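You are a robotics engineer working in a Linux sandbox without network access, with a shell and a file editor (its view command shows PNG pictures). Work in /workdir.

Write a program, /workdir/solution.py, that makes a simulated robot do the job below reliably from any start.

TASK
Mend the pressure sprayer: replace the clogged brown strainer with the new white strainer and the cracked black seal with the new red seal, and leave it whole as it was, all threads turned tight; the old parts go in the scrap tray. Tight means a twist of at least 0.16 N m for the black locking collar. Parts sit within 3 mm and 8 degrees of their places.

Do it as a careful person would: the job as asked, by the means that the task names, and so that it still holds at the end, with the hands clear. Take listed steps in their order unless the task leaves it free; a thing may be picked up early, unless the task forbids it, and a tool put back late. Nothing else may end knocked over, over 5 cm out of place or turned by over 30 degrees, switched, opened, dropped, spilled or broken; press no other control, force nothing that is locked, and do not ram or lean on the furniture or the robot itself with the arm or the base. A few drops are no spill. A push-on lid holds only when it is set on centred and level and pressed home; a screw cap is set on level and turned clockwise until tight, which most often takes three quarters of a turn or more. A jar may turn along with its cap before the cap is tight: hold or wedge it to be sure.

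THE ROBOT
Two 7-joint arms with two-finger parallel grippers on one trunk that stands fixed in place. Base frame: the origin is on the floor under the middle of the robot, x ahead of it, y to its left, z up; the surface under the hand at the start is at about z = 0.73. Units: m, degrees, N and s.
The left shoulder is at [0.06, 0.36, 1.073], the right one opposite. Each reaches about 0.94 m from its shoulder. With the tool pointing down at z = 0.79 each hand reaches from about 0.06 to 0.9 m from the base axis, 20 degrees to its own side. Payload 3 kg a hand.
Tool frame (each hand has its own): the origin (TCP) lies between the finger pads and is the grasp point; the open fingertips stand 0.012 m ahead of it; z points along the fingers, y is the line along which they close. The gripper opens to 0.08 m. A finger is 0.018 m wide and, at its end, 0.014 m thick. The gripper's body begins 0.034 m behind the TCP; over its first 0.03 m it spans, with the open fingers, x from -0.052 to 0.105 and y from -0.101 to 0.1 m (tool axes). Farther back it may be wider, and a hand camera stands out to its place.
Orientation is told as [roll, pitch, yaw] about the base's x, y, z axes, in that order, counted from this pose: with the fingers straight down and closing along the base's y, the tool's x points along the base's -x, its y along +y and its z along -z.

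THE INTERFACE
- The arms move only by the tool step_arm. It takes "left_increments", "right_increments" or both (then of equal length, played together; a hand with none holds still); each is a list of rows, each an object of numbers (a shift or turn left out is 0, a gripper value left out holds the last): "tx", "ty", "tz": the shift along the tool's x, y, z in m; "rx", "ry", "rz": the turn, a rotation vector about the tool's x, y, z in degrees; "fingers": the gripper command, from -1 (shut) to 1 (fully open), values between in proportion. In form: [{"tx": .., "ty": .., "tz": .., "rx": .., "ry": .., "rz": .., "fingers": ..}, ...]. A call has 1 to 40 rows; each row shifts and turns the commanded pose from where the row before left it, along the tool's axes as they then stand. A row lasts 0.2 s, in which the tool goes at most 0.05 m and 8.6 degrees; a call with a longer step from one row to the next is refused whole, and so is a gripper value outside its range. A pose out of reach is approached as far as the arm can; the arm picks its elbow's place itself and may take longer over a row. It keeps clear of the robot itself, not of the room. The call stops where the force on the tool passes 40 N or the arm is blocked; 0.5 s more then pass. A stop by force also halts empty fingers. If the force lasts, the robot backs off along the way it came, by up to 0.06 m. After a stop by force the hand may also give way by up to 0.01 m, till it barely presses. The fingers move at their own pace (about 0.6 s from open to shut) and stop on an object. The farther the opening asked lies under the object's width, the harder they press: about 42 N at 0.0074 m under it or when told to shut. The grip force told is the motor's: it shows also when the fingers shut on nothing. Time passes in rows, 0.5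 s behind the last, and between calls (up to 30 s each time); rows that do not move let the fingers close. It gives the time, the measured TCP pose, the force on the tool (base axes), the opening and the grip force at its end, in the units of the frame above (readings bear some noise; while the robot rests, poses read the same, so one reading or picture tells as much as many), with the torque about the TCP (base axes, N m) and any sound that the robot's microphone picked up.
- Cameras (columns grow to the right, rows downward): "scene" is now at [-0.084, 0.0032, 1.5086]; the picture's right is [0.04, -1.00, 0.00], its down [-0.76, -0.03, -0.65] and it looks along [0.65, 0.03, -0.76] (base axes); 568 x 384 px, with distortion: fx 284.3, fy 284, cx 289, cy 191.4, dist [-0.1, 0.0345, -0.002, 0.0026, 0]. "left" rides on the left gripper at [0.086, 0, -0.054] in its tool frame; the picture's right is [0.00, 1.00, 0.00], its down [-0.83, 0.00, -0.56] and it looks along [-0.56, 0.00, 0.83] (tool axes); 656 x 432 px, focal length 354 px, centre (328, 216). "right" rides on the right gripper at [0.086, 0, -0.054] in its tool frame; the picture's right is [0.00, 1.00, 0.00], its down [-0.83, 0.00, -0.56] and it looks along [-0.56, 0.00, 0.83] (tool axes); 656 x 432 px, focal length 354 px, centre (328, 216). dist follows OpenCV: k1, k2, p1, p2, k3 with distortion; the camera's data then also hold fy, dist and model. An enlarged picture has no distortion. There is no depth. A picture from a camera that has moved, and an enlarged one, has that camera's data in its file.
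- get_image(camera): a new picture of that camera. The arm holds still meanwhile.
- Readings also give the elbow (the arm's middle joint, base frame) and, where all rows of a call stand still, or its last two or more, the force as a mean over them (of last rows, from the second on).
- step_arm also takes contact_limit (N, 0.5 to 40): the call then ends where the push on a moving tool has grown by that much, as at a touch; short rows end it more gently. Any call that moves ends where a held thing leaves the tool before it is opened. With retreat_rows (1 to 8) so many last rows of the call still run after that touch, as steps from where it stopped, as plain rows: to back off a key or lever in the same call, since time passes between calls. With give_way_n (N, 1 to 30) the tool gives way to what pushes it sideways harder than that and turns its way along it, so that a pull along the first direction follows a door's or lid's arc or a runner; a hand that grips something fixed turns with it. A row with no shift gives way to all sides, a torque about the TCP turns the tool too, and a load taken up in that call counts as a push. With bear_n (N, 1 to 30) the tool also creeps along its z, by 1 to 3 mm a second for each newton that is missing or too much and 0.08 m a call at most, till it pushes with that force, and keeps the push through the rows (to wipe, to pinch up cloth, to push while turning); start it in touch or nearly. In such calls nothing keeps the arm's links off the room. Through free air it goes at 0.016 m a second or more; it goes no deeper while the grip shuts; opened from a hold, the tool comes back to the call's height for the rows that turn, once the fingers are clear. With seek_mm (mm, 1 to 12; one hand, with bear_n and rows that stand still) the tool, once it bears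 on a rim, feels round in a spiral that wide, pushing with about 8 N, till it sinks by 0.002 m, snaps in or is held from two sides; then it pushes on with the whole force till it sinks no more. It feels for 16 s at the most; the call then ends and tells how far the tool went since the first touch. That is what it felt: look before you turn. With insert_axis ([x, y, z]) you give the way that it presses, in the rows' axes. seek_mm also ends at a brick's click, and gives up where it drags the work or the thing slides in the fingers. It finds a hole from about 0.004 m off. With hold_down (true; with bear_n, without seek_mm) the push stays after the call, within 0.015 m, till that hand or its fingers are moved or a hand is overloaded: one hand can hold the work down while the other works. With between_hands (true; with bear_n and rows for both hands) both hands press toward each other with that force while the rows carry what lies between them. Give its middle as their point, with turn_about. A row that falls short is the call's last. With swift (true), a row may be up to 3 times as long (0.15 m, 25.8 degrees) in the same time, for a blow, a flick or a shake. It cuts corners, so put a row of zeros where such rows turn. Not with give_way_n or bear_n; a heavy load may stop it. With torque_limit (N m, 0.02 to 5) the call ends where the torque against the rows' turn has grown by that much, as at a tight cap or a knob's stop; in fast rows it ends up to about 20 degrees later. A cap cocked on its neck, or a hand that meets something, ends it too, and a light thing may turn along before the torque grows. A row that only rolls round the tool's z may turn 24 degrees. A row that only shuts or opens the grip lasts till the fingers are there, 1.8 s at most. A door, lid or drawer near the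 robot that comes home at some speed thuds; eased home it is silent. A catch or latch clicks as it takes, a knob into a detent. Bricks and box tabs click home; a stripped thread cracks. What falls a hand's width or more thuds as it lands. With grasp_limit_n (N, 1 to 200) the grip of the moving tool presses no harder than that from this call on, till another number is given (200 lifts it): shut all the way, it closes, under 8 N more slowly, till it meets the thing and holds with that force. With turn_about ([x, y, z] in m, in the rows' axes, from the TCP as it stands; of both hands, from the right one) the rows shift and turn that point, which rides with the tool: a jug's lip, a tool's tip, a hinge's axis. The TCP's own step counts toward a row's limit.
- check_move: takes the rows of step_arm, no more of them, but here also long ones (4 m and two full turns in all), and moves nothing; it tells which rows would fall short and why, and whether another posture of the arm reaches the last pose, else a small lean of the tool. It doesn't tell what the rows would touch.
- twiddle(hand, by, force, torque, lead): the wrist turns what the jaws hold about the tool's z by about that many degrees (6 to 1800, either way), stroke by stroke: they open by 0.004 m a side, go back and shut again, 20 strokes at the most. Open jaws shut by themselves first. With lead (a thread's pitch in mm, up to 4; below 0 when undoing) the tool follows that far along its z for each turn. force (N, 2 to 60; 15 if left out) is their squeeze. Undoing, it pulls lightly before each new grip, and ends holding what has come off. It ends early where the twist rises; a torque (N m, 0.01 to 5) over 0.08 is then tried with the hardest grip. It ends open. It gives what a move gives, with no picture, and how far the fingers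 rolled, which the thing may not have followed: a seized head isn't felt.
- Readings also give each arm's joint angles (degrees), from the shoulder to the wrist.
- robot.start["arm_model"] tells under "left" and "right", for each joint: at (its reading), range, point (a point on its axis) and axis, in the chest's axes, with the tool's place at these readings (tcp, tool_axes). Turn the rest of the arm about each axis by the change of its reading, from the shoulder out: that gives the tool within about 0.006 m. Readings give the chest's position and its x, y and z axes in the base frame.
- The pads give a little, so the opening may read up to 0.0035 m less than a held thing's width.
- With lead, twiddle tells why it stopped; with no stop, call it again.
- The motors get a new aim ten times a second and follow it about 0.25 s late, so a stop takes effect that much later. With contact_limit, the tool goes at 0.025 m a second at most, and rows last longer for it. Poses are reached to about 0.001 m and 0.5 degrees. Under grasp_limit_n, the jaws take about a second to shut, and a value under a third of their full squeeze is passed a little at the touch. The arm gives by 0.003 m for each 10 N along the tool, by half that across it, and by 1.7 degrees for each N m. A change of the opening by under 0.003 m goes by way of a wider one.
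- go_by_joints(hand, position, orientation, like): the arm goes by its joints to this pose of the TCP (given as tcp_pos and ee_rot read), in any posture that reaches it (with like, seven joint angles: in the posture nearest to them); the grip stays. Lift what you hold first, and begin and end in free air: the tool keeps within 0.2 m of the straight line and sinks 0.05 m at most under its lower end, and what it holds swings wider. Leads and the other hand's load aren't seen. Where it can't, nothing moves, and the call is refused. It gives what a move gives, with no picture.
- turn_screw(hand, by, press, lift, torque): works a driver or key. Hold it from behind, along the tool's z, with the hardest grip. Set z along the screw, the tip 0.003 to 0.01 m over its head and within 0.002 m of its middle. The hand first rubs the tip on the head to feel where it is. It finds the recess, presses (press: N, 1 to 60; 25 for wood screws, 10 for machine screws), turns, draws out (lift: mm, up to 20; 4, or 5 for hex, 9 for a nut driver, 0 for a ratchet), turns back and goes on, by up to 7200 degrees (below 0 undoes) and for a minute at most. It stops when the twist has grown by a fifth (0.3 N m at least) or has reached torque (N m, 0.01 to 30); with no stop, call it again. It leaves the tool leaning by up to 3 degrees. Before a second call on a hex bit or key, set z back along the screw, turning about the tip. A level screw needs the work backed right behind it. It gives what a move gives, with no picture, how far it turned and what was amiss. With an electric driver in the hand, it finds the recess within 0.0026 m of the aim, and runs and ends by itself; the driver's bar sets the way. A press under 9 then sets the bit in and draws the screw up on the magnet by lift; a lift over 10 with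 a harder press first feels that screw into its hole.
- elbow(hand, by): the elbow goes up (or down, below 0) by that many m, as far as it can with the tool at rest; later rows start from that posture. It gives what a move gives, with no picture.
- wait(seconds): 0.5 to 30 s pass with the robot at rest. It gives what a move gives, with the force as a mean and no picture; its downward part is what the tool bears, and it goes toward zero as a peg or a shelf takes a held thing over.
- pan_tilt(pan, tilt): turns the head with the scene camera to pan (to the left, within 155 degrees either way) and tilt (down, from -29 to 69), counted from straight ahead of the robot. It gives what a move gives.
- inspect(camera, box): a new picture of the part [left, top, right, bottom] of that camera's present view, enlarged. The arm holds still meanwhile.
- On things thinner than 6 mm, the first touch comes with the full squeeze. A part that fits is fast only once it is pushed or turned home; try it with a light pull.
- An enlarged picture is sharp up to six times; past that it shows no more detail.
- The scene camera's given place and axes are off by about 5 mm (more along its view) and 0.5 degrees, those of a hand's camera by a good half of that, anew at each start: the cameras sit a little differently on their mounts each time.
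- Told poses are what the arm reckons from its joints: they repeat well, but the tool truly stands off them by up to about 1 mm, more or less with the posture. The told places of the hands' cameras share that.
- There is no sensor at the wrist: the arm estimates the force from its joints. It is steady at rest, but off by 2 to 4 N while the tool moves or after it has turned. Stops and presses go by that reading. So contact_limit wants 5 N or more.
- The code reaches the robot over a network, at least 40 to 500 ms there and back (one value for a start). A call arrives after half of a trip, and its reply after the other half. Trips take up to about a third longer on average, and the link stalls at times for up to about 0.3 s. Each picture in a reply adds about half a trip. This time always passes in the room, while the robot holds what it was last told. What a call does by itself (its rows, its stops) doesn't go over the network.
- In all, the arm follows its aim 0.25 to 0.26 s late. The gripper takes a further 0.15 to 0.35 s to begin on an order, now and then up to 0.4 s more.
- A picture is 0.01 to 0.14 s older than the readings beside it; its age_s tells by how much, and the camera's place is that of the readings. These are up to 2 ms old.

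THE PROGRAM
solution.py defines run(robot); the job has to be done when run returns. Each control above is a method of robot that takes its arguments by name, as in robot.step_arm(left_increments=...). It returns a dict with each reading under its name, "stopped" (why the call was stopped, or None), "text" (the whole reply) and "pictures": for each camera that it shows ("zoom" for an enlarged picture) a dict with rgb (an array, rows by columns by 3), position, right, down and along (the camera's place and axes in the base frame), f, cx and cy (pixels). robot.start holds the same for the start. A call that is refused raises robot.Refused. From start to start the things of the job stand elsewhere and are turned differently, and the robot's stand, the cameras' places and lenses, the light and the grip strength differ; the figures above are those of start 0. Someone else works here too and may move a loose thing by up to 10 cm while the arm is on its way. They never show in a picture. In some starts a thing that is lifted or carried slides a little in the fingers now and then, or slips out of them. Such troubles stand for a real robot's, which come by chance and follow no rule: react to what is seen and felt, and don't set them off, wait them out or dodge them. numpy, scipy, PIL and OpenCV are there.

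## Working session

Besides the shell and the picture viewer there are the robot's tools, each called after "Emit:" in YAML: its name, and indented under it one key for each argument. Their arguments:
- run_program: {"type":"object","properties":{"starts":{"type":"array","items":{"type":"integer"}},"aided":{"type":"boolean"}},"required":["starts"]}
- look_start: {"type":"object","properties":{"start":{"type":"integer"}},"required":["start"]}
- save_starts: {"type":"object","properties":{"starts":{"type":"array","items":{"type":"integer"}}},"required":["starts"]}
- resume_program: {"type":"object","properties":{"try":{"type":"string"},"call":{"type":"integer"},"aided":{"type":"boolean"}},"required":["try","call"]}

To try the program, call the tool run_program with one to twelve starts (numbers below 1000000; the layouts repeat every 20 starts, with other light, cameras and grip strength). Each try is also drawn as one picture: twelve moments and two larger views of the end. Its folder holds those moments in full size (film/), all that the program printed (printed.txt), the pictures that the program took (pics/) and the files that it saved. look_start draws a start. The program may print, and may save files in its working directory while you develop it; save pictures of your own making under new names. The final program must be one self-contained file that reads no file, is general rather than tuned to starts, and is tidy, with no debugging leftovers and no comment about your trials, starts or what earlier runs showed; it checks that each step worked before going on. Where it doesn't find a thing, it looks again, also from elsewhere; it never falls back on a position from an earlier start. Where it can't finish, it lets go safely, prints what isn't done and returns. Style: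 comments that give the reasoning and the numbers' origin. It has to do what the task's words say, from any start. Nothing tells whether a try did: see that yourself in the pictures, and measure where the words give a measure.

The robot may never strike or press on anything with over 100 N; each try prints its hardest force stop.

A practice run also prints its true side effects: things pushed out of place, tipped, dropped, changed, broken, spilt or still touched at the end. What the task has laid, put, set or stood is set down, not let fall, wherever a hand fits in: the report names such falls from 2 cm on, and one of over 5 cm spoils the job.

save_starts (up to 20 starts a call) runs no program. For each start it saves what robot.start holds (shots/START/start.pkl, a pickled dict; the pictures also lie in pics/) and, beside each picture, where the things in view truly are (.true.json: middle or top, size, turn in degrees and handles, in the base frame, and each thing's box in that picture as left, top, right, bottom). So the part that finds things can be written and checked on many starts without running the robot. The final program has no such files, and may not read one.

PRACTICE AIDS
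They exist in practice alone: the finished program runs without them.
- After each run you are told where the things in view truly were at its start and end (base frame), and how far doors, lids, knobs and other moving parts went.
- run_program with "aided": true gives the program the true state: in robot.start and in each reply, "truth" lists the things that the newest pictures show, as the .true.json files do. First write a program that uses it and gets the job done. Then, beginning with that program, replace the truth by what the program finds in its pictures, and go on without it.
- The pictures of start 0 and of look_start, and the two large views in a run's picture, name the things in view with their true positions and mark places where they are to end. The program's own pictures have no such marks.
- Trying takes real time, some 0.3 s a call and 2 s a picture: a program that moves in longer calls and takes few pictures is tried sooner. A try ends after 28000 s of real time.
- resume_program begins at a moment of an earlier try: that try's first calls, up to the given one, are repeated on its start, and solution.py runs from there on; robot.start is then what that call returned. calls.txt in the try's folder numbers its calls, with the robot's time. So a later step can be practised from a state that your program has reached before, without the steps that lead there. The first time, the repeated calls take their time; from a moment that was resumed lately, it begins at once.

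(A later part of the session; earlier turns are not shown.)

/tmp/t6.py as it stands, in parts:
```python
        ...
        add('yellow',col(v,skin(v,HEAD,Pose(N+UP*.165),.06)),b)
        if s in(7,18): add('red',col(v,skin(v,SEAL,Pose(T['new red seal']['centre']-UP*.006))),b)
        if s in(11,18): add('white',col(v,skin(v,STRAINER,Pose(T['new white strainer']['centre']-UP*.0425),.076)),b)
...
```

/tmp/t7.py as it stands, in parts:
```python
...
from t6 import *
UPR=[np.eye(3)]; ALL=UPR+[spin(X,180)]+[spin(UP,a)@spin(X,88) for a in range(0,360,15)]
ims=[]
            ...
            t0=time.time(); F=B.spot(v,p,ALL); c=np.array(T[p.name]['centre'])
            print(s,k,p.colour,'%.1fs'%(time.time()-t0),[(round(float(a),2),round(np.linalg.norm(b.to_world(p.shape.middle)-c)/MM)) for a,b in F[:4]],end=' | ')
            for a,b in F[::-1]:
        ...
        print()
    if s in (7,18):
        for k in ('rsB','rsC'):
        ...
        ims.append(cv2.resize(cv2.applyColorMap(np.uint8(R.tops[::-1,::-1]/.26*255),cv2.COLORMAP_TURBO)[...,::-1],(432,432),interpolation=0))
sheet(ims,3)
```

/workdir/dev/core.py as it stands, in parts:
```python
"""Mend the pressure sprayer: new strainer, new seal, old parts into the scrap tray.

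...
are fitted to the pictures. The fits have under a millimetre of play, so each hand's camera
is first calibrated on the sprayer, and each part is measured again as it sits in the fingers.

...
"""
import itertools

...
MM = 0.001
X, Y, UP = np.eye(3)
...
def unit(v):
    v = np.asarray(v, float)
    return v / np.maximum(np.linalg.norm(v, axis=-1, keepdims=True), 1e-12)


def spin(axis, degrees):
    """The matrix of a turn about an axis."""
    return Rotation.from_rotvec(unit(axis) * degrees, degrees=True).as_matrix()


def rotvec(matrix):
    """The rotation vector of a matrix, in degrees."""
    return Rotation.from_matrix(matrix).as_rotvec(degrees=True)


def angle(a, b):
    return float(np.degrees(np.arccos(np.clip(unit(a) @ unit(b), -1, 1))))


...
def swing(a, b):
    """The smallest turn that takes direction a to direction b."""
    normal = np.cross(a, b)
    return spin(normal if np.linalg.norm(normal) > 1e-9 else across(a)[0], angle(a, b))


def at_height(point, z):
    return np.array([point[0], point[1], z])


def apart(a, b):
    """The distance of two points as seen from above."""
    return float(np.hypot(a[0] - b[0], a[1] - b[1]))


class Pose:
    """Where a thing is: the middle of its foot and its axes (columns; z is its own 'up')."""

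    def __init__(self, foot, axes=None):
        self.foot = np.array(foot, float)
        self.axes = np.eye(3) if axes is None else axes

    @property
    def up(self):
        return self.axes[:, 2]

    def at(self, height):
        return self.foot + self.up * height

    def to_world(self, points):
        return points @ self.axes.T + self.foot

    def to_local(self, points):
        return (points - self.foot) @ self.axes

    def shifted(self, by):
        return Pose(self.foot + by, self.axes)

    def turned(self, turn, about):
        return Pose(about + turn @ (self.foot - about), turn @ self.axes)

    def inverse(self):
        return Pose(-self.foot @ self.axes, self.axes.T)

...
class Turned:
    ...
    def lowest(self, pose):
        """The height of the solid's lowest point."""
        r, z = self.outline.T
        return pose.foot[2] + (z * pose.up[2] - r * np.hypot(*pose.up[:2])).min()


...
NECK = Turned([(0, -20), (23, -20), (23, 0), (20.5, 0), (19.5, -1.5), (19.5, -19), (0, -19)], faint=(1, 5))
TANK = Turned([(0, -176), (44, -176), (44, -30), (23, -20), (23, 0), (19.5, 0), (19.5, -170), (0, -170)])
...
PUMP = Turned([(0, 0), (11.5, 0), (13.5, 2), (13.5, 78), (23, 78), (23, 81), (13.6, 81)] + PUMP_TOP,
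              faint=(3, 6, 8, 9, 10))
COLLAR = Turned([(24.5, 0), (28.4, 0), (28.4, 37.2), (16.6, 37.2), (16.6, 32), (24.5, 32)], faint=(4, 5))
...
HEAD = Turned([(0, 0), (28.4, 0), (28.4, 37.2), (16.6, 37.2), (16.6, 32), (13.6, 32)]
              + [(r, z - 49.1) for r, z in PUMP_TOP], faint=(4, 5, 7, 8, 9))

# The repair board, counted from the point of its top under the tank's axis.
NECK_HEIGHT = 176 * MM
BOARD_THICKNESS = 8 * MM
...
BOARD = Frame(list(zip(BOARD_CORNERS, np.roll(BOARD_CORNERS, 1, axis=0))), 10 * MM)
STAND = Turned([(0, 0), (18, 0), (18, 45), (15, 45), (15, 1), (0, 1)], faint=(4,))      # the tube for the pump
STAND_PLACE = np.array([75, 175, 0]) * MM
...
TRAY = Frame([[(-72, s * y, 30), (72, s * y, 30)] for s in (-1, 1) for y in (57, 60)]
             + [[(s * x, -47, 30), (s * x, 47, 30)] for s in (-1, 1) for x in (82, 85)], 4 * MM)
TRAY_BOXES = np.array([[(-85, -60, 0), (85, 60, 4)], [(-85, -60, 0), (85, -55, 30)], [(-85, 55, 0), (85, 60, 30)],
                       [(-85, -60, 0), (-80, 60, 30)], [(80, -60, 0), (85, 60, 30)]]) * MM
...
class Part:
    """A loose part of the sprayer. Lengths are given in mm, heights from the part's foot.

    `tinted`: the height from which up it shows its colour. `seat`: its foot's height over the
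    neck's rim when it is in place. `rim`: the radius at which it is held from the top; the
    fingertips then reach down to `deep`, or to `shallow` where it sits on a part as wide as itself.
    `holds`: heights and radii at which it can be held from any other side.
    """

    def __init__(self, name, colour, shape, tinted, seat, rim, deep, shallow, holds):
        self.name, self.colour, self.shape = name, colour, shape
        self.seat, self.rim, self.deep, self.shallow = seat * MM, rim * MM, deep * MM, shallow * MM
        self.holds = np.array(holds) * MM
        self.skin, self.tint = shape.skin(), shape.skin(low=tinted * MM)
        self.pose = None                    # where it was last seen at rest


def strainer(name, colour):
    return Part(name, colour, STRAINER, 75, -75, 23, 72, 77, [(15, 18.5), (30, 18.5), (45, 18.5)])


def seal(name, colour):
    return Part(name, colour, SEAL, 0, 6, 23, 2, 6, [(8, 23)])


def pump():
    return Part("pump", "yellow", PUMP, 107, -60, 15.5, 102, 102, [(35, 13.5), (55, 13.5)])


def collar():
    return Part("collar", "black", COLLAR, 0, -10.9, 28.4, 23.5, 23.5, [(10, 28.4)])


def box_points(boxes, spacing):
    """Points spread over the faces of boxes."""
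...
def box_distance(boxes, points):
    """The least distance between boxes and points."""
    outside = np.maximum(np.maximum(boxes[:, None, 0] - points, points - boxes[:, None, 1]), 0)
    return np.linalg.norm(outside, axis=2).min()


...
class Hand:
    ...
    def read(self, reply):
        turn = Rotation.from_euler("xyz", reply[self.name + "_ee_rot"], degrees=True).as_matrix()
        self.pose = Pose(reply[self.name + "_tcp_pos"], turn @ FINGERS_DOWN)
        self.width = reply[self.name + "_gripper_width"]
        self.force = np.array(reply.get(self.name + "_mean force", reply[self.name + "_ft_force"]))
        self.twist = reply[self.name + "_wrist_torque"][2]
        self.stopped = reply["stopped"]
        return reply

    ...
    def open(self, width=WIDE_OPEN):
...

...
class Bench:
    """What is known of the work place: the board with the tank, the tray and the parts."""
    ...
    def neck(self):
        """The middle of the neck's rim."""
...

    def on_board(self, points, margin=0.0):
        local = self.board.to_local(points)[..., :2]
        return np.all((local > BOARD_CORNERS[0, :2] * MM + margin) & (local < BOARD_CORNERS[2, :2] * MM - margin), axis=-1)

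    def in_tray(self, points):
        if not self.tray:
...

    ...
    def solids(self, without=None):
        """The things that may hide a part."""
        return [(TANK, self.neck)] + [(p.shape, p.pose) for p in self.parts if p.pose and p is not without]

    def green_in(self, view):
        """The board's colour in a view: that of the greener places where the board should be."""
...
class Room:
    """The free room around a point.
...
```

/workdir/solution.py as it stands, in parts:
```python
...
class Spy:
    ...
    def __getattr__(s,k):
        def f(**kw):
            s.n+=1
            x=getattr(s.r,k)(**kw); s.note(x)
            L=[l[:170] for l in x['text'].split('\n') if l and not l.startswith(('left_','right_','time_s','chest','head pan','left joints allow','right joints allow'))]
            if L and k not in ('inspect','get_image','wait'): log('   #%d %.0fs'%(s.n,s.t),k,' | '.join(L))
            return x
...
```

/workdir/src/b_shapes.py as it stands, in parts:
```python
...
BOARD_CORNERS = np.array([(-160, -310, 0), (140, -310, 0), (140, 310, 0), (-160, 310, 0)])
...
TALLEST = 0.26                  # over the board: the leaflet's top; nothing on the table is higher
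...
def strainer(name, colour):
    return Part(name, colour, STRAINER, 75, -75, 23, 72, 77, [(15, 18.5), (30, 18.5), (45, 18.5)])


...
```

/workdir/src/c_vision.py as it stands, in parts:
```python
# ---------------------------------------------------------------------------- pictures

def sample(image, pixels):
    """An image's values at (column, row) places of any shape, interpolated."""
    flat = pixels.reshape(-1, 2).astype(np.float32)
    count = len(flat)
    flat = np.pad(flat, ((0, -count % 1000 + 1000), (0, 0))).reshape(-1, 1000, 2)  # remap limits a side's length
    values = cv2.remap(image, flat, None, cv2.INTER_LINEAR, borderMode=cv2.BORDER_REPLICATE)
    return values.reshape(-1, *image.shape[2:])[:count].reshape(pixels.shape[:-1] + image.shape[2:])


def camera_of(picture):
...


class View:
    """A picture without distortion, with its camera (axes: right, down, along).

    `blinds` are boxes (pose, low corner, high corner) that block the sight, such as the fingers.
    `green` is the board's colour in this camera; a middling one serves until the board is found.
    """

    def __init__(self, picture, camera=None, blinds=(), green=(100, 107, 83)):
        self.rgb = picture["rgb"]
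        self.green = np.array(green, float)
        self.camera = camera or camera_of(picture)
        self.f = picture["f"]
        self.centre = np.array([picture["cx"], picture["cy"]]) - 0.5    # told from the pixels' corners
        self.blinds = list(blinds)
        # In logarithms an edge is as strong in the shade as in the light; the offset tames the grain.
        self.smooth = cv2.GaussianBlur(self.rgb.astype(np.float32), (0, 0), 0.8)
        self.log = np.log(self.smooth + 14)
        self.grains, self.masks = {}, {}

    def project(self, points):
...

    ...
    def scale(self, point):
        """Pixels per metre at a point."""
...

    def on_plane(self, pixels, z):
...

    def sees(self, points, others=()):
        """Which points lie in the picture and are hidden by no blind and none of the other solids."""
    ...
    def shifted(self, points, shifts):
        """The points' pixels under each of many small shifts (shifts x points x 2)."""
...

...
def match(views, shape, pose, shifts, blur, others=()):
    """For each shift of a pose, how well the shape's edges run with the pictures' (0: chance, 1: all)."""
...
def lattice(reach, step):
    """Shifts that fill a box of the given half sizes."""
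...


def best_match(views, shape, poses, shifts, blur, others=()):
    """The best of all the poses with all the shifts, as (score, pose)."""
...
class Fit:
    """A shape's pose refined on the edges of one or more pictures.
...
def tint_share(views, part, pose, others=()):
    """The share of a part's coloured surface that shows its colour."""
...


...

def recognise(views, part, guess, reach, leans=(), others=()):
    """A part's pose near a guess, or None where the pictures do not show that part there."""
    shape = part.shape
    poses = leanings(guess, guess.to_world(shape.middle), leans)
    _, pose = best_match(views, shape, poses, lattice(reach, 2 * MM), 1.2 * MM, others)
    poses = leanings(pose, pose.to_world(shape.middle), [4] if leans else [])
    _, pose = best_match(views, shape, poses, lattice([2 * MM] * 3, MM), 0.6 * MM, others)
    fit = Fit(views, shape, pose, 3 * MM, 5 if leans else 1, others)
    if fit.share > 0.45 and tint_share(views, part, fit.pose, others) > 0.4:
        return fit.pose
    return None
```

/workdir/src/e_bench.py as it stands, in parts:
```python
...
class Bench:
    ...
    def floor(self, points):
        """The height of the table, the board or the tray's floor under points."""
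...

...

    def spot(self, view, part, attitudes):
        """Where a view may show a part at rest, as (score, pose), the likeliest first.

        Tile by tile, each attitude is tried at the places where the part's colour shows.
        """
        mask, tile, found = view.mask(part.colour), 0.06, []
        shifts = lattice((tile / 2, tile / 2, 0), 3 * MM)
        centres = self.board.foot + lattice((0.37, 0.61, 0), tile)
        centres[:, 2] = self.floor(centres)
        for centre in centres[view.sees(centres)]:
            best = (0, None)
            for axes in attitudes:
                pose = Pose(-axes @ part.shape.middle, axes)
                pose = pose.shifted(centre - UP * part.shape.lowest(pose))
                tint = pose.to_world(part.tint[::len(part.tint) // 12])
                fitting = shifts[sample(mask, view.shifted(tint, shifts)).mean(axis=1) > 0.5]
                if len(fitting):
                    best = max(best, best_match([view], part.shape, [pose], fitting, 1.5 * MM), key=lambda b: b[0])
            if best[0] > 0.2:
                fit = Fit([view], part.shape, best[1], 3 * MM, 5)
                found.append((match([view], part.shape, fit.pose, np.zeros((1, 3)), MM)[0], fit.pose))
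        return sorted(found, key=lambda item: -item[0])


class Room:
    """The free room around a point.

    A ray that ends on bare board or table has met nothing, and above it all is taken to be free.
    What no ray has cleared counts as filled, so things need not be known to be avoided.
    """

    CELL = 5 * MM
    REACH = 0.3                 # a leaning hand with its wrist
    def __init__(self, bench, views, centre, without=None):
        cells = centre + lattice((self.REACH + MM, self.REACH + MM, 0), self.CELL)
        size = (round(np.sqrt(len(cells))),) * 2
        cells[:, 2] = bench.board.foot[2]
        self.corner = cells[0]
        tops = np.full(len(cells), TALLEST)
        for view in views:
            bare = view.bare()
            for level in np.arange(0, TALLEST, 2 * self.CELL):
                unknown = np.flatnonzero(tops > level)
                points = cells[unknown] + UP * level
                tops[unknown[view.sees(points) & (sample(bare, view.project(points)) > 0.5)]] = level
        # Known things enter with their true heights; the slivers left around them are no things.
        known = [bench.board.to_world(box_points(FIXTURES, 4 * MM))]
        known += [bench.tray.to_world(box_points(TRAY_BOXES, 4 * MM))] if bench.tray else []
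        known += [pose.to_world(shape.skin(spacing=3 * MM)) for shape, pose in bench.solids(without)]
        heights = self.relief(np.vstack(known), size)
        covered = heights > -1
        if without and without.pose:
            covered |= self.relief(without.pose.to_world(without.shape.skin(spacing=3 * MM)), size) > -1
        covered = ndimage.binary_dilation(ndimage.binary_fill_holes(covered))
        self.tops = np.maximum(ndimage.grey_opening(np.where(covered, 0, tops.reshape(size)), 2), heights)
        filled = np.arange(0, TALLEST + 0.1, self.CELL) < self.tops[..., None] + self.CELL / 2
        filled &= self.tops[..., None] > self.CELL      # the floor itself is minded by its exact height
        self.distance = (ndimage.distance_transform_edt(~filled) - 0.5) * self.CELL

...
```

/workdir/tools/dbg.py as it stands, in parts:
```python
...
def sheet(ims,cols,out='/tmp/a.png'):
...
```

View /tmp/a.png

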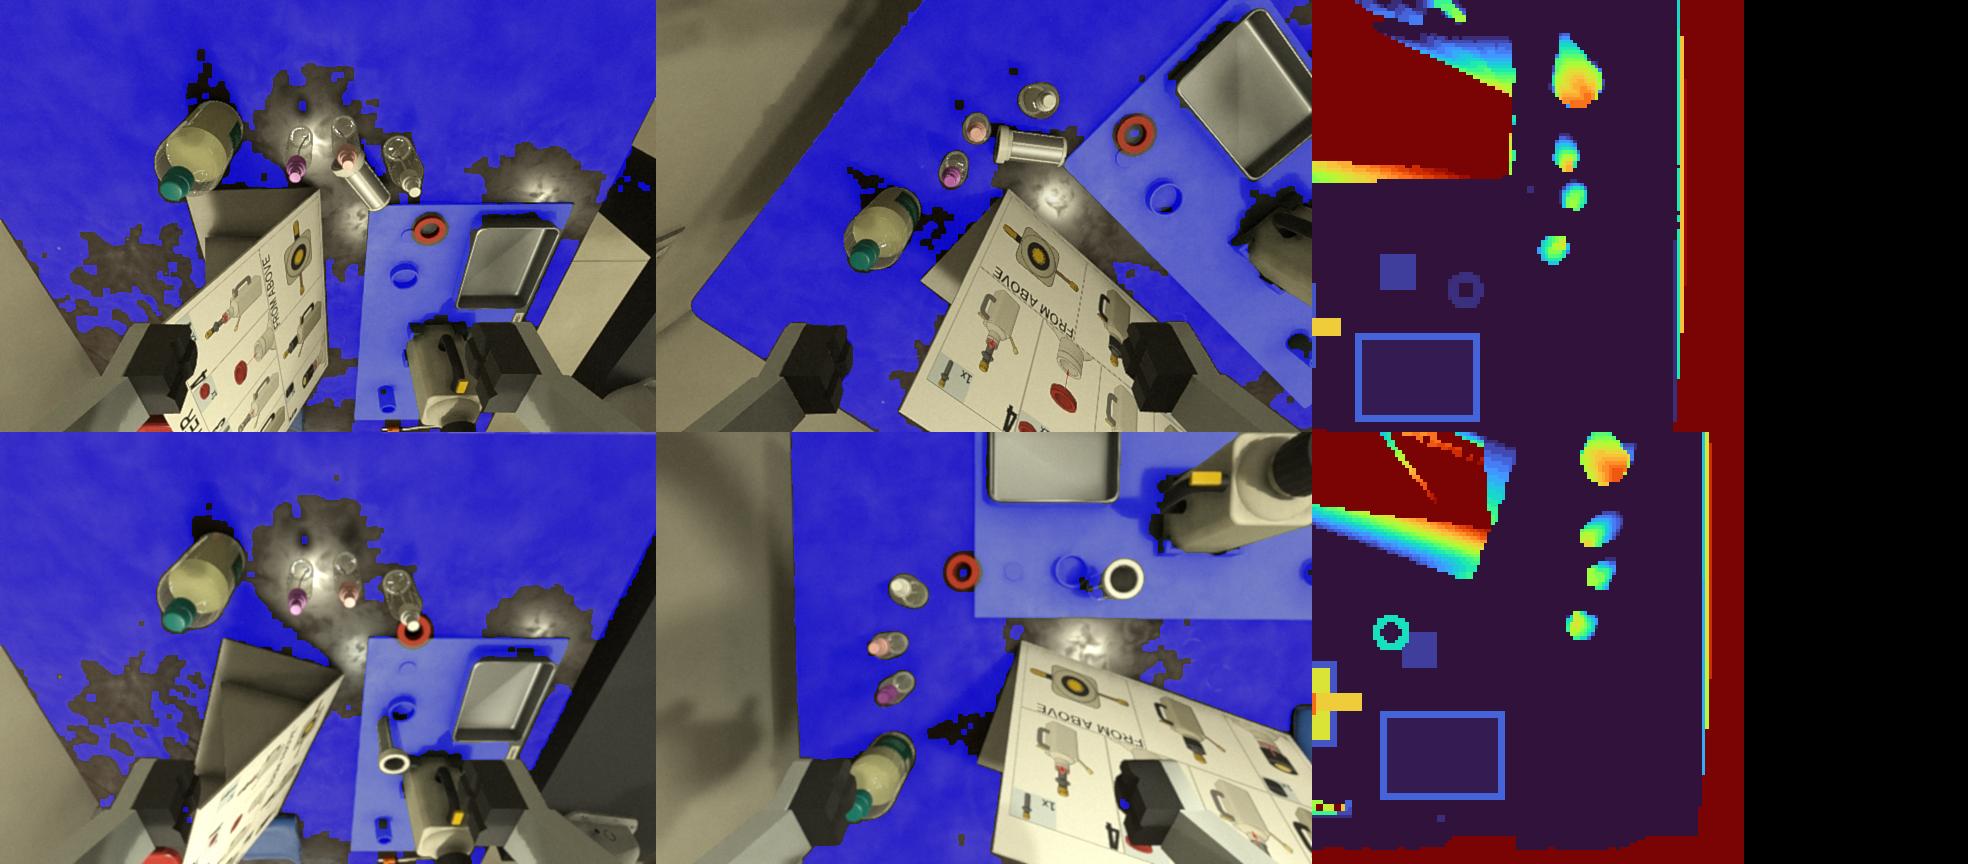

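```bash
cd /workdir && python3 - <<'E'
s=open('src/e_bench.py').read()
a=s.index('    def spot'); b=s.index('class Room')
s=s[:a]+'''    def spot(self, view, part, attitudes):
        """Where a view may show a part at rest, as (score, pose).

        Tile by tile, each attitude is tried at the places where the part's colour shows. Bare floor
        around a find raises its score, which sets real parts apart from those printed on the leaflet.
        """
        shape, tile, found = part.shape, 0.06, []
        mask, bare = view.mask(part.colour), view.bare()
        shifts = lattice((tile / 2, tile / 2, 0), 3 * MM)
        around = np.array([spin(UP, a) @ X for a in range(0, 360, 15)]) * (shape.height / 2 + shape.radius)
        poses = [Pose(-axes @ shape.middle, axes) for axes in attitudes]
        poses = [pose.shifted(-UP * shape.lowest(pose)) for pose in poses]
        tints = np.array([pose.to_world(part.tint[::len(part.tint) // 12]) for pose in poses])
        centres = self.board.foot + lattice((0.37, 0.61, 0), tile)
        centres[:, 2] = self.floor(centres)
        for centre in centres[view.sees(centres)]:
            shown = sample(mask, view.shifted(centre + tints.reshape(-1, 3), shifts))
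            fitting = shown.reshape(len(shifts), *tints.shape[:2]).mean(axis=2).T > 0.5
            tried = [best_match([view], shape, [pose.shifted(centre)], shifts[fits], 2 * MM)
                     for pose, fits in zip(poses, fitting) if fits.any()]
            for score, pose in sorted(tried, key=lambda item: -item[0])[:2]:
                if score > 0.2:
                    pose = Fit([view], shape, pose, 3 * MM, 5, reach=4 * MM).pose
                    score = match([view], shape, pose, np.zeros((1, 3)), MM)[0]
                    score *= min(1.0, tint_share([view], part, pose) / 0.6)
                    found.append((score * (0.6 + 0.4 * sample(bare, view.project(pose.at(shape.height / 2) + around)).mean()), pose))
        return sorted(found, key=lambda item: -item[0])


'''+s[b:]
s=s.replace('''        tops = np.full(len(cells), TALLEST)
''','''        # Short of the board the table ends, so no ray can clear that side; only the robot is there.
        tops = np.where(bench.board.to_local(cells)[:, 0] < BOARD_CORNERS[0, 0] * MM, 0, TALLEST)
''')
open('src/e_bench.py','w').write(s)
s=open('src/b_shapes.py').read()
s=s.replace("STRAINER, 75, -75","STRAINER, 0, -75")
open('src/b_shapes.py','w').write(s)
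s=open('/tmp/t7.py').read()
s=s.replace("range(0,360,15)","range(0,360,10)").replace("X,88","X,86.5").replace("if s in (7,18):","if 0:").replace("sheet(ims,3)","")
s=s.replace("""print(s,k,p.colour,'%.1fs'%(time.time()-t0),[(round(float(a),2),round(np.linalg.norm(b.to_world(p.shape.middle)-c)/MM)) for a,b in F[:4]],end=' | ')""",
"""D=[(round(float(a),2),round(np.linalg.norm(b.to_world(p.shape.middle)-c)/MM),round(float(tint_share([v],p,b)),2)) for a,b in F]; print(s,k,'%.1fs'%(time.time()-t0),[d for d in D if d[1]<40][:1],[d for d in D if d[1]>=40][:1],end=' | ')""")
open('/tmp/t7.py','w').write(s)
E
./py /tmp/t7.py
```

```text
7 srightside 3.4s [(0.41, 7, 0.89)] [(0.37, 295, 0.92)] | 7 srightside 0.4s [(0.64, 7, 1.0)] [] | 
7 rsA 6.1s [] [(0.48, 821, 0.95)] | 7 rsA 0.5s [] [(0.12, 671, 0.32)] | 
7 rsC 4.6s [(0.51, 8, 0.98)] [(0.46, 63, 0.86)] | 7 rsC 0.6s [(0.65, 3, 0.98)] [(0.17, 419, 0.61)] | 
7 rsD 5.9s [(0.45, 3, 0.98)] [(0.37, 276, 0.89)] | 7 rsD 0.8s [(0.66, 3, 0.96)] [] | 
11 srightside 3.6s [(0.63, 23, 0.58)] [(0.39, 279, 0.87)] | 11 srightside 0.4s [] [] | 
11 rsA 6.6s [(0.67, 1, 0.69)] [(0.5, 584, 1.0)] | 11 rsA 0.6s [(0.67, 2, 0.96)] [] | 
11 rsC 5.2s [(0.59, 1, 0.54)] [(0.45, 274, 0.85)] | 11 rsC 0.6s [(0.64, 2, 0.96)] [(0.21, 322, 0.89)] | 
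11 rsD 6.0s [(0.17, 32, 0.43)] [(0.39, 275, 0.76)] | 11 rsD 0.6s [(0.5, 3, 0.89)] [] | 
15 srightside 4.4s [(0.52, 9, 0.84)] [(0.38, 86, 0.89)] | 15 srightside 0.2s [] [] | 
15 rsA 7.2s [] [(0.45, 835, 0.94)] | 15 rsA 0.7s [(0.6, 3, 0.95)] [(0.13, 585, 0.32)] | 
15 rsC 6.7s [(0.6, 2, 0.86)] [(0.35, 575, 0.78)] | 15 rsC 0.5s [(0.52, 5, 0.97)] [] | 
15 rsD 5.3s [(0.55, 3, 0.99)] [(0.36, 103, 0.84)] | 15 rsD 0.5s [(0.61, 3, 0.98)] [] | 
18 srightside 3.0s [(0.44, 5, 0.36)] [(0.4, 277, 0.83)] | 18 srightside 0.4s [(0.55, 6, 0.99)] [] | 
18 rsA 5.4s [(0.64, 6, 0.75)] [(0.53, 603, 1.0)] | 18 rsA 0.5s [] [(0.07, 714, 0.2)] | 
18 rsC 4.6s [(0.56, 3, 0.54)] [(0.55, 267, 0.97)] | 18 rsC 0.5s [(0.65, 3, 1.0)] [] | 
18 rsD 5.7s [(0.28, 11, 0.46)] [(0.35, 283, 0.84)] | 18 rsD 0.7s [(0.53, 6, 0.98)] [] | 
```

```bash
cd /workdir && python3 - <<'E'
s=open('src/b_shapes.py').read()
s=s.replace("STRAINER, 0, -75, 23, 72, 77,","STRAINER, 75, 86.5, -75, 23, 72, 77,").replace("SEAL, 0, 6, 23","SEAL, 0, 90, 6, 23").replace("PUMP, 107, -60","PUMP, 107, 83, -60").replace("COLLAR, 0, -10.9","COLLAR, 0, 90, -10.9")
s=s.replace("shape, tinted, seat,","shape, tinted, lying, seat,").replace('''    `tinted`: the height from which up it shows its colour. `seat`: its foot's height over the
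    neck's rim when it is in place. `rim`: the radius at which it is held from the top; the
    fingertips then reach down to `deep`, or to `shallow` where it sits on a part as wide as itself.
''','''    `tinted`: the height from which up it shows its colour. `lying`: its tilt on its side.
    `seat`: its foot's height over the neck's rim when it is in place.
    `rim`: the radius at which it is held from the top; the fingertips then reach down to `deep`,
    or to `shallow` where it sits on a part as wide as itself.
''').replace('''        self.pose = None  ''','''        self.attitudes = [np.eye(3), spin(X, 180)] + [spin(UP, a) @ spin(X, lying) for a in range(0, 360, 10)]
        self.pose = None  ''').replace('''
# The repair board''','''PITCH = 4 * MM                  # of the collar's thread
THREAD = 10 * MM                # its length: two and a half turns

# The repair board''')
open('src/b_shapes.py','w').write(s)
s=open('src/e_bench.py').read()
s=s.replace('''    def on_board(''','''    @property
    def stand(self):
        return Pose(self.board.to_world(STAND_PLACE))

    def seat(self, part):
        return self.neck.shifted(UP * part.seat)

    def stack(self):
        """The parts on the tank, from below."""
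        return [p for p in self.parts if p.pose and apart(p.pose.foot, self.neck.foot) < 15 * MM]

    def on_board(''').replace('''        return [(TANK, self.neck)] + [(p.shape, p.pose) for p in self.parts if p.pose and p is not without]
''','''        parts = [(p.shape, p.pose) for p in self.parts if p.pose and p is not without]
        return [(TANK, self.neck), (STAND, self.stand)] + parts
''')
open('src/e_bench.py','w').write(s)
s=open('src/c_vision.py').read()
s=s.replace("green=(100, 107, 83)","green=USUAL_GREEN").replace("in this camera; a middling one serves until the board is found.","in this camera.")
s=s.replace('''def sample(image''','''USUAL_GREEN = (100, 107, 83)    # the board's colour in warm room light; it serves until the board is found


def sample(image''')
open('src/c_vision.py','w').write(s)
E
cat > src/d_hands.py <<'E'
# ---------------------------------------------------------------------------- the robot

FINGERS_DOWN = np.diag([-1.0, 1.0, -1.0])
FINGERTIP = 12 * MM             # ahead of the TCP
PAD = 9 * MM                    # half a side of the square pads, which end at the fingertips
PALM = 34 * MM                  # behind the TCP
WIDE_OPEN = 80 * MM
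WHOLE = 10.0                    # a picture's size that asks for the camera's whole view


class Trouble(Exception):
    """A step cannot be finished."""


class Mishap(Exception):
    """A try at a step went wrong, and another may work."""


def tool_axes(yaw):
    return spin(UP, yaw) @ FINGERS_DOWN


def grip_at(height, lean, turn):
    """The tool's pose in a part's axes, with the pads' middle at a height; at lean 0 it comes from the top."""
    axes = spin(UP, turn) @ spin(Y, lean) @ FINGERS_DOWN
    return Pose(UP * height - axes[:, 2] * (FINGERTIP - PAD), axes)


def top_grip(tips, lean, turn):
    """The same, given by the height that the pads' lowest corner reaches."""
    return grip_at(tips + PAD * (np.cos(np.radians(lean)) + abs(np.sin(np.radians(lean)))), lean, turn)


def opening(radius):
    """The opening that leaves 9 mm on each side of a part."""
    return min(2 * (radius + 9 * MM), WIDE_OPEN)


def hand_boxes(width):
    """The hand as boxes in the tool's axes: four for the fingers, then body, camera, its plug and wrist."""
    half = width / MM / 2
    finger = [[(-9.5, half, -6), (9.5, half + 14, 12)], [(-11, half, -34), (11, half + 25, -6)]]
    mirrored = [[(a[0], -b[1], a[2]), (b[0], -a[1], b[2])] for a, b in finger]
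    return np.array(finger + mirrored + [
        [(-23, -102, -60), (23, 102, -34)], [(-32, -102, -110), (32, 102, -60)], [(23, -15, -100), (106, 15, -40)],
        [(-52, -22, -98), (-23, 22, -52)], [(-48, -48, -260), (48, 48, -110)]]) * MM


@functools.lru_cache(maxsize=None)
def hand_points(width):
    boxes = hand_boxes(width)
    return np.vstack([box_points(boxes[:4], 7 * MM), box_points(boxes[4:], 15 * MM)])


def enlarge(robot, name, whole, point, size):
    """A picture `size` m high around a point of a camera's whole view; enlarged ones have no distortion."""
    limits = np.array(whole.rgb.shape[1::-1], float)
    half = np.clip(size * whole.scale(point) / limits[1], 1 / 6, 1) * limits / 2    # sharp up to six times
    middle = np.clip(whole.project(point), half, limits - half)
    box = [round(float(v)) for v in np.r_[middle - half, middle + half]]
    return robot.inspect(camera=name, box=box)["pictures"]["zoom"]


class Head:
    """The scene camera. It is off by some 15 mm at the table, so it only tells the hands where to look."""

    def __init__(self, robot):
        self.robot = robot
        self.whole = View(robot.start["pictures"]["scene"])
        self.green = USUAL_GREEN

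    def turn(self, pan, tilt):
        self.robot.pan_tilt(pan=pan, tilt=tilt)
        self.whole = View(self.robot.get_image(camera="scene")["pictures"]["scene"])

    def look(self, point, size):
        return View(enlarge(self.robot, "scene", self.whole, point, size), green=self.green)


class Hand:
    """One arm with its gripper and camera.

    `aim` is the commanded pose and `pose` the measured one; `part` is what it holds, and `grip`
    that part's pose in the tool's axes. `offset` makes up for this arm's error of reckoning.
    """

    def __init__(self, robot, name):
        self.robot, self.name = robot, name
        self.side = 1 if name == "left" else -1
        self.shoulder = np.array(robot.start["chest position"]) + [0.06, 0.36 * self.side, 0]
        self.offset = np.zeros(3)
        self.part = self.grip = None
        self.read(robot.start)
        self.aim, self.held_width = self.pose, 0.0
        self.lens = robot.start["pictures"][name]
        self.mount = self.pose.inverse() @ camera_of(self.lens)
        self.green = USUAL_GREEN
        # Out of the other arm's way and of the scene camera's sight of the board.
        self.home = Pose(self.shoulder + [0.3, 0.08 * self.side, 0.07], tool_axes(-30 * self.side))

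    def read(self, reply):
        turn = Rotation.from_euler("xyz", reply[self.name + "_ee_rot"], degrees=True).as_matrix()
        self.pose = Pose(reply[self.name + "_tcp_pos"] + self.offset, turn @ FINGERS_DOWN)
        self.width = reply[self.name + "_gripper_width"]
        self.stopped = reply["stopped"] or ""
        return reply

    def bearing(self, point):
        """The yaw at which the camera is on the shoulder's side of a point."""
        reach = point - self.shoulder
        return np.degrees(np.arctan2(reach[1], reach[0]))

    def easy_yaw(self, point):
        """The yaw at which the last joint (-209 to 119 degrees, mirrored on the left) is mid-range."""
        return self.bearing(point) - 45 * self.side

    def angles(self, pose):
        """A pose's tilt and yaw, counted so that no way between two poses crosses the last joint's stop."""
        tilt = swing(-UP, pose.up)
        easy = self.easy_yaw(pose.foot)
        yaw = rotvec(tilt.T @ pose.axes @ FINGERS_DOWN)[2]
        return np.r_[rotvec(tilt)[:2], (yaw - easy + 180) % 360 - 180 + easy]

    def twist(self, pose):
        """About how far the last joint is from mid-range at a pose."""
        return abs(self.angles(pose)[2] - self.easy_yaw(pose.foot))

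    def roll_to(self, pose):
        return abs(self.angles(pose)[2] - self.angles(self.aim)[2])

    def wrist(self, pose):
        """The wrist's middle: by the arm's model 0.207 m behind the TCP and 0.088 m to the shoulder's side."""
        behind = pose.at(-0.207)
        inward = self.shoulder - behind
        return behind + 0.088 * unit(inward - pose.up * (inward @ pose.up))

    def may_reach(self, pose):
        """A quick guess: upper arm and forearm span 0.72 m, and the last joint has 164 degrees each way."""
        return np.linalg.norm(self.wrist(pose) - self.shoulder) < 0.705 and self.twist(pose) < 145

    def reaches(self, *poses):
        rows = self.rows(poses, pace=0.15, turn=25)
        return "fall short" not in self.robot.check_move(**{self.name + "_increments": rows})["text"]

    def rows(self, poses, pace, turn=8.4, roll=20):
        """The rows from the aim through the poses; each goes `pace` m and `turn` (or, rolling, `roll`) degrees at most."""
        rows, last = [], self.aim
        for goal in poses:
            start, way = last.foot, goal.foot - last.foot
            first = self.angles(last)
            change = self.angles(goal) - first
            only_rolls = np.abs(change[:2]).max() < 1e-6 and np.linalg.norm(np.cross(way, goal.up)) < 1e-9
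            turned = np.linalg.norm(change[:2]) + abs(change[2])
            count = int(np.ceil(max(np.linalg.norm(way) / pace, turned / (roll if only_rolls else turn)) - 1e-6))
            for share in np.arange(1, count + 1) / max(count, 1):
                *tilt, yaw = first + change * share
                tilt = Rotation.from_rotvec([*tilt, 0], degrees=True).as_matrix()
                pose = Pose(start + way * share, tilt @ tool_axes(yaw))
                step = last.inverse() @ pose
                numbers = np.round(np.r_[step.foot, rotvec(step.axes)], 7).tolist()
                rows.append(dict(zip(("tx", "ty", "tz", "rx", "ry", "rz"), numbers)))
                last = pose
        return rows

    def play(self, rows, **options):
        """Run rows; False if they were stopped or fell short."""
        for first in range(0, len(rows), 40):
            reply = self.read(self.robot.step_arm(**{self.name + "_increments": rows[first:first + 40]}, **options))
            if self.stopped or "out of reach" in reply["text"]:
                return False
        return True

    def move(self, *poses, pace=0.045, roll=20, **options):
        """Go straight from pose to pose; False if the hand did not get there."""
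        start = self.aim
        arrived = self.play(self.rows(poses, pace, roll=roll), **options)
        self.aim = poses[-1] if arrived else self.pose
        if not arrived and "row's line" in self.stopped:        # a touch leaves the aim on its line
            way = unit(poses[-1].foot - start.foot)
            self.aim = start.shifted(way * (way @ (self.pose.foot - start.foot)))
        self.mind_part()
        return arrived

    def go(self, *poses, **options):
        """A move that has to arrive."""
        if not self.move(*poses, **options):
            raise Mishap(f"the {self.name} hand was held up on its way")

    def feel(self, way, limit=8, slow=6 * MM):
        """Shift until a touch; gives the length left over. The last `slow` m go at 10 mm a second."""
        goal = self.aim.shifted(way)
        length = np.linalg.norm(way)
        if length <= slow or self.move(goal.shifted(-unit(way) * slow), pace=5 * MM, contact_limit=limit):
            self.move(goal, pace=2 * MM, contact_limit=limit)
        return unit(way) @ (goal.foot - self.pose.foot)

    def rest(self, seconds=0.5):
        self.read(self.robot.wait(seconds=seconds))
        self.mind_part()

    def mind_part(self):
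        if self.part and ("left the tool" in self.stopped or self.width < self.held_width - 12 * MM):
            name, self.part = self.part.name, None
            raise Mishap(f"the {name} slipped out of the fingers")

    def open(self, width=WIDE_OPEN):
        self.play([{"fingers": 2 * min(float(width) / WIDE_OPEN, 1.0) - 1}])

    def shut(self, radius, squeeze=25):
        """Close the fingers; False unless they stop at that radius (the pads give up to 3.5 mm)."""
        self.play([{"fingers": -1}], grasp_limit_n=squeeze)
        return -4 * MM < self.width - 2 * radius < 3 * MM

    def hold(self, part, pose):
        """Note that the fingers hold a part, which is at that pose now."""
        self.part, self.grip, self.held_width = part, self.pose.inverse() @ pose, self.width
        self.grip.foot[1] -= self.grip.at(-self.grip.foot @ self.grip.up)[1]       # the fingers have centred it
        part.pose = None

    def release(self):
        """Let go of the part where it is."""
        self.part.pose, self.part = self.pose @ self.grip, None
        self.open(self.width + 14 * MM)

    def resting(self, axes, spot):
        """The tool's pose nearest to `axes` in which the held part would rest on a spot."""
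        shape, up = self.part.shape, axes @ self.grip.up
        axes = swing(up, max((a[:, 2] for a in self.part.attitudes), key=lambda rest: rest @ up)) @ axes
        held = Pose(np.zeros(3), axes) @ self.grip
        return Pose(spot - at_height(held.to_world(shape.middle), shape.lowest(held)), axes)

    def look(self, point, size):
        """An enlarged view around a point. The camera is placed by the tool's pose and the calibrated mount."""
        self.rest()
        camera = self.pose @ self.mount
        fingers = [(self.pose, low - MM, high + MM) for low, high in hand_boxes(self.width)[:4]]
        return View(enlarge(self.robot, self.name, View(self.lens, camera), point, size), camera, fingers, self.green)

    def check_grip(self, view, others=()):
        """Measure the held part anew: it may have slid down, or pivoted between the pads."""
        shape, held = self.part.shape, self.pose @ self.grip
        poses = [held.turned(spin(self.pose.axes[:, 1], a), self.pose.foot) for a in range(-15, 16, 3)]
        shifts = lattice((4 * MM, 0, 8 * MM), MM) @ self.pose.axes.T - 5 * MM * self.pose.up * self.pose.up[2]
        _, held = best_match([view], shape, poses, shifts, 0.7 * MM, others)
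        fit = Fit([view], shape, held, (2 * MM, 0.5 * MM, 2 * MM), 3, others, axes=self.pose.axes)
        if fit.share > 0.4:
            self.grip = self.pose.inverse() @ fit.pose


E
cat > src/f_job.py <<'E'
# ---------------------------------------------------------------------------- finding things

TABLE = 0.73                    # about; the calibration finds the true height
TRIES = 5                       # at any one step


class Scout:
    """Moves the hands about the work place and finds things with the cameras."""

    def __init__(self, robot, parts):
        self.head, self.left, self.right = Head(robot), Hand(robot, "left"), Hand(robot, "right")
        self.bench = Bench(Pose([0.5, 0, TABLE + BOARD_THICKNESS]), parts)

    def other(self, hand):
        return self.left if hand is self.right else self.right

    def nearer_hand(self, point):
        return min(self.left, self.right, key=lambda hand: apart(hand.shoulder, point))

    def way_to(self, hand, goal):
        """Up, across and down, no higher than needed: the hand clears all things, its load the sprayer."""
        bench = self.bench
        sprayer = max([bench.neck.foot[2]] + [p.pose.foot[2] + p.shape.height for p in bench.stack()])
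        height = 0.0
        for pose in (hand.aim, goal):
            level = Pose(np.zeros(3), pose.axes)
            load = hand.part.shape.lowest(level @ hand.grip) if hand.part else 0.0
            body = level.to_world(box_points(hand_boxes(WIDE_OPEN)[4:], 1))[:, 2].min()
            tallest = bench.board.foot[2] + TALLEST
            under = sprayer if bench.on_board(pose.foot, -0.06) else tallest
            height = max(height, under - min(load, -FINGERTIP) + 0.02, tallest - body + 0.01)
        return [Pose(at_height(pose.foot, max(pose.foot[2], height)), pose.axes) for pose in (hand.aim, goal)] + [goal]

    def park(self, hand):
        if np.linalg.norm(hand.aim.foot - hand.home.foot) > 0.02:
            hand.move(*self.way_to(hand, hand.home))

    def travel(self, hand, goal):
        self.park(self.other(hand))
        hand.go(*self.way_to(hand, goal))

    def look_down(self, hand, point):
        """Bring the hand's camera 0.45 m over a point, or as near to that as the arm reaches."""
        self.park(self.other(hand))
        place = at_height(point, self.bench.board.foot[2] + 0.45)
        for short in np.arange(0, 1, 0.05):
            eye = place + short * at_height(hand.shoulder - place, 0)
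            # The camera looks 34 degrees off the tool's axis, so the tool leans nearly as far the other way.
            attitudes = [tool_axes(yaw) @ spin(Y, 30) for yaw in range(0, 360, 15)]
            poses = [Pose(eye - axes @ hand.mount.foot, axes) for axes in attitudes]
            poses = [pose for pose in poses if hand.may_reach(pose.shifted(0.02 * X)) and hand.twist(pose) < 110]
            if poses:
                hand.move(*self.way_to(hand, min(poses, key=hand.roll_to)))
                return

    def survey(self, hand, centre, without=None):
        """The free room around a point, from three views, since each leaves shadows behind tall things."""
        views = []
        for side in (180, 300, 60):
            self.look_down(hand, centre + 0.09 * spin(UP, side) @ X)
            views.append(hand.look(centre, WHOLE))
            hand.green = views[-1].green = self.bench.green_in(views[-1])
        return Room(self.bench, views, centre, without)

    def find_sprayer(self):
        """Find the sprayer by its yellow knob; the true one, unlike its pictures, has the board around it."""
        bench, rise = self.bench, NECK_HEIGHT + HEAD_SEAT
        for pan in (None, 30, -30):
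            if pan:
                self.head.turn(pan, 48)
            view = self.head.look(self.head.whole.on_plane(self.head.whole.centre, TABLE)[0], 1.0)
            _, _, sizes, middles = cv2.connectedComponentsWithStats(np.uint8(view.mask("yellow")))
            found = []
            for knob in view.on_plane(middles[1:][sizes[1:, 4] > 10], bench.board.foot[2] + rise + 0.068):
                guess = Pose(at_height(knob, bench.board.foot[2] + rise))
                score, head = best_match([view], HEAD, [guess], lattice((0.02, 0.02, 0), 2 * MM), 2 * MM)
                boards = [Pose(head.at(-rise), spin(UP, yaw)) for yaw in range(-45, 46)]
                framed, board = best_match([view], BOARD, boards, lattice((9 * MM, 9 * MM, 0), 3 * MM), 3 * MM)
                found.append((score + framed, head, board))
            for _, head, board in sorted(found, key=lambda item: -item[0])[:3]:
                close = self.head.look(head.to_world(HEAD.middle), 0.2)
                score, head = best_match([close], HEAD, [head], lattice((6 * MM, 6 * MM, 0), MM), MM)
                if score > 0.35:
                    board = Fit([view], BOARD, board, 5 * MM, (0, 0, 2), reach=4 * MM).pose
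                    bench.board = Pose(head.at(-rise), board.axes)
                    self.head.green = bench.green_in(view)
                    return
        raise Trouble("the sprayer was not found")

    def calibrate(self, hand):
        """Find how the hand's camera truly sits, and give the sprayer's head as this arm reckons it.

        Half a turn of the hand shows the error across the tool, a lean that along it, and a far
        view that of the camera's axes.
        """
        head = self.bench.neck.shifted(UP * HEAD_SEAT)
        yaw = hand.bearing(head.foot)
        sights = []
        for turn, lean, place in ((0, 0, (0.05, 0, -0.17)), (0, 0, (0, 0, -0.075)),
                                  (180, 0, (0, 0, -0.075)), (60, -38, (0, 0, -0.095))):
            middle = head.to_world(HEAD.middle)
            axes = tool_axes(yaw - hand.side * (turn - 20)) @ spin(Y, lean)
            self.travel(hand, Pose(middle + axes @ place, axes))
            view = hand.look(middle, 0.11 if sights else 0.16)
            reach = 0.014 if sights else 0.04
            shifts = lattice((reach, reach, 0.01), 2 * MM) @ view.camera.axes.T
            fit = Fit([view], HEAD, best_match([view], HEAD, [head], shifts, 1.2 * MM)[1], 0.01, 0)
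            if fit.share < 0.4:
                raise Mishap(f"the {hand.name} camera does not see the sprayer")
            if not sights:
                head = fit.pose
                hand.green = self.bench.green_in(hand.look(middle, WHOLE))
            sure = np.linalg.inv(np.linalg.inv(fit.weight) + np.eye(3) * (0.2 * MM) ** 2)     # with the arm's own noise
            sights.append((hand.pose, view.camera.to_local(fit.pose.to_world(HEAD.middle)), np.linalg.cholesky(sure).T))

        def mount(x):
            return hand.mount @ Pose(x[:3], Rotation.from_rotvec(x[3:6]).as_matrix())

        def misses(x):
            seen = [weight @ ((tool @ mount(x)).to_world(point) - x[6:]) for tool, point, weight in sights]
            return np.concatenate(seen + [x[:3] / (4 * MM), x[3:6] / np.radians(0.25)])      # the mount's stated errors

        x = least_squares(misses, np.r_[np.zeros(6), head.to_world(HEAD.middle)], x_scale=MM).x
        if np.abs(misses(x)).max() > 8:
            raise Mishap(f"the {hand.name} camera's views of the sprayer disagree")
        hand.mount = mount(x)
        return x[6:] - HEAD.middle

    def get_bearings(self):
        """Find the sprayer, and make both arms agree on where it is."""
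        self.park(self.left)
        self.park(self.right)
        self.find_sprayer()
        main = self.nearer_hand(self.bench.neck.foot)
        second = self.calibrate(self.other(main))
        self.bench.board.foot = second - UP * (NECK_HEIGHT + HEAD_SEAT)
        difference = self.calibrate(main) - second
        self.bench.board.foot += difference
        self.other(main).offset += difference
        self.other(main).aim = self.other(main).aim.shifted(difference)

    def see_tray(self, view, reach, others=()):
        """Look for the tray within `reach` of where it was, or else all over the board; False if it is not there."""
        bench = self.bench
        others = bench.solids() + list(others)
        if bench.tray:
            guesses = [bench.tray.turned(spin(UP, a), bench.tray.foot) for a in (-6, 0, 6)]
        else:
            places = bench.board.to_world(lattice((0.11, 0.31, 0), 2 * reach))
            guesses = [Pose(place, spin(UP, a)) for place in places[view.sees(places)] for a in range(0, 180, 6)]
        bench.tray = None
        if guesses:
            _, pose = best_match([view], TRAY, guesses, lattice((reach, reach, 0), 3 * MM), 2.5 * MM)
            fit = Fit([view], TRAY, pose, (5 * MM, 5 * MM, 0.5 * MM), (0, 0, 5), others, 4 * MM, grade=0.6 * MM)
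            bench.tray = fit.pose if fit.share > 0.55 else None
        return bench.tray is not None

    def find_tray(self):
        """Find the tray and measure it from above."""
        bench = self.bench
        for side in (-1, -1, 1):
            half = bench.board.to_world(Y * 0.17 * side)
            if not bench.tray:
                self.park(self.left)
                self.park(self.right)
                self.see_tray(self.head.look(half, 0.42), 0.05)
            place = bench.tray.foot if bench.tray else half
            hand = self.nearer_hand(bench.neck.foot)
            self.look_down(hand, place)
            if self.see_tray(hand.look(place, 0.3 if bench.tray else WHOLE), 0.05):
                return
        raise Trouble("the scrap tray was not found")

    def guesses(self, part):
        """Where a part may be: where it was, where the scene camera has it, then where the hands see it."""
        bench, doubtful = self.bench, []
        last, part.pose = part.pose, None
        if last:
            yield last
        for camera, x, y in ([(self.head, 0.05, y) for y in (-0.25, 0.25)]
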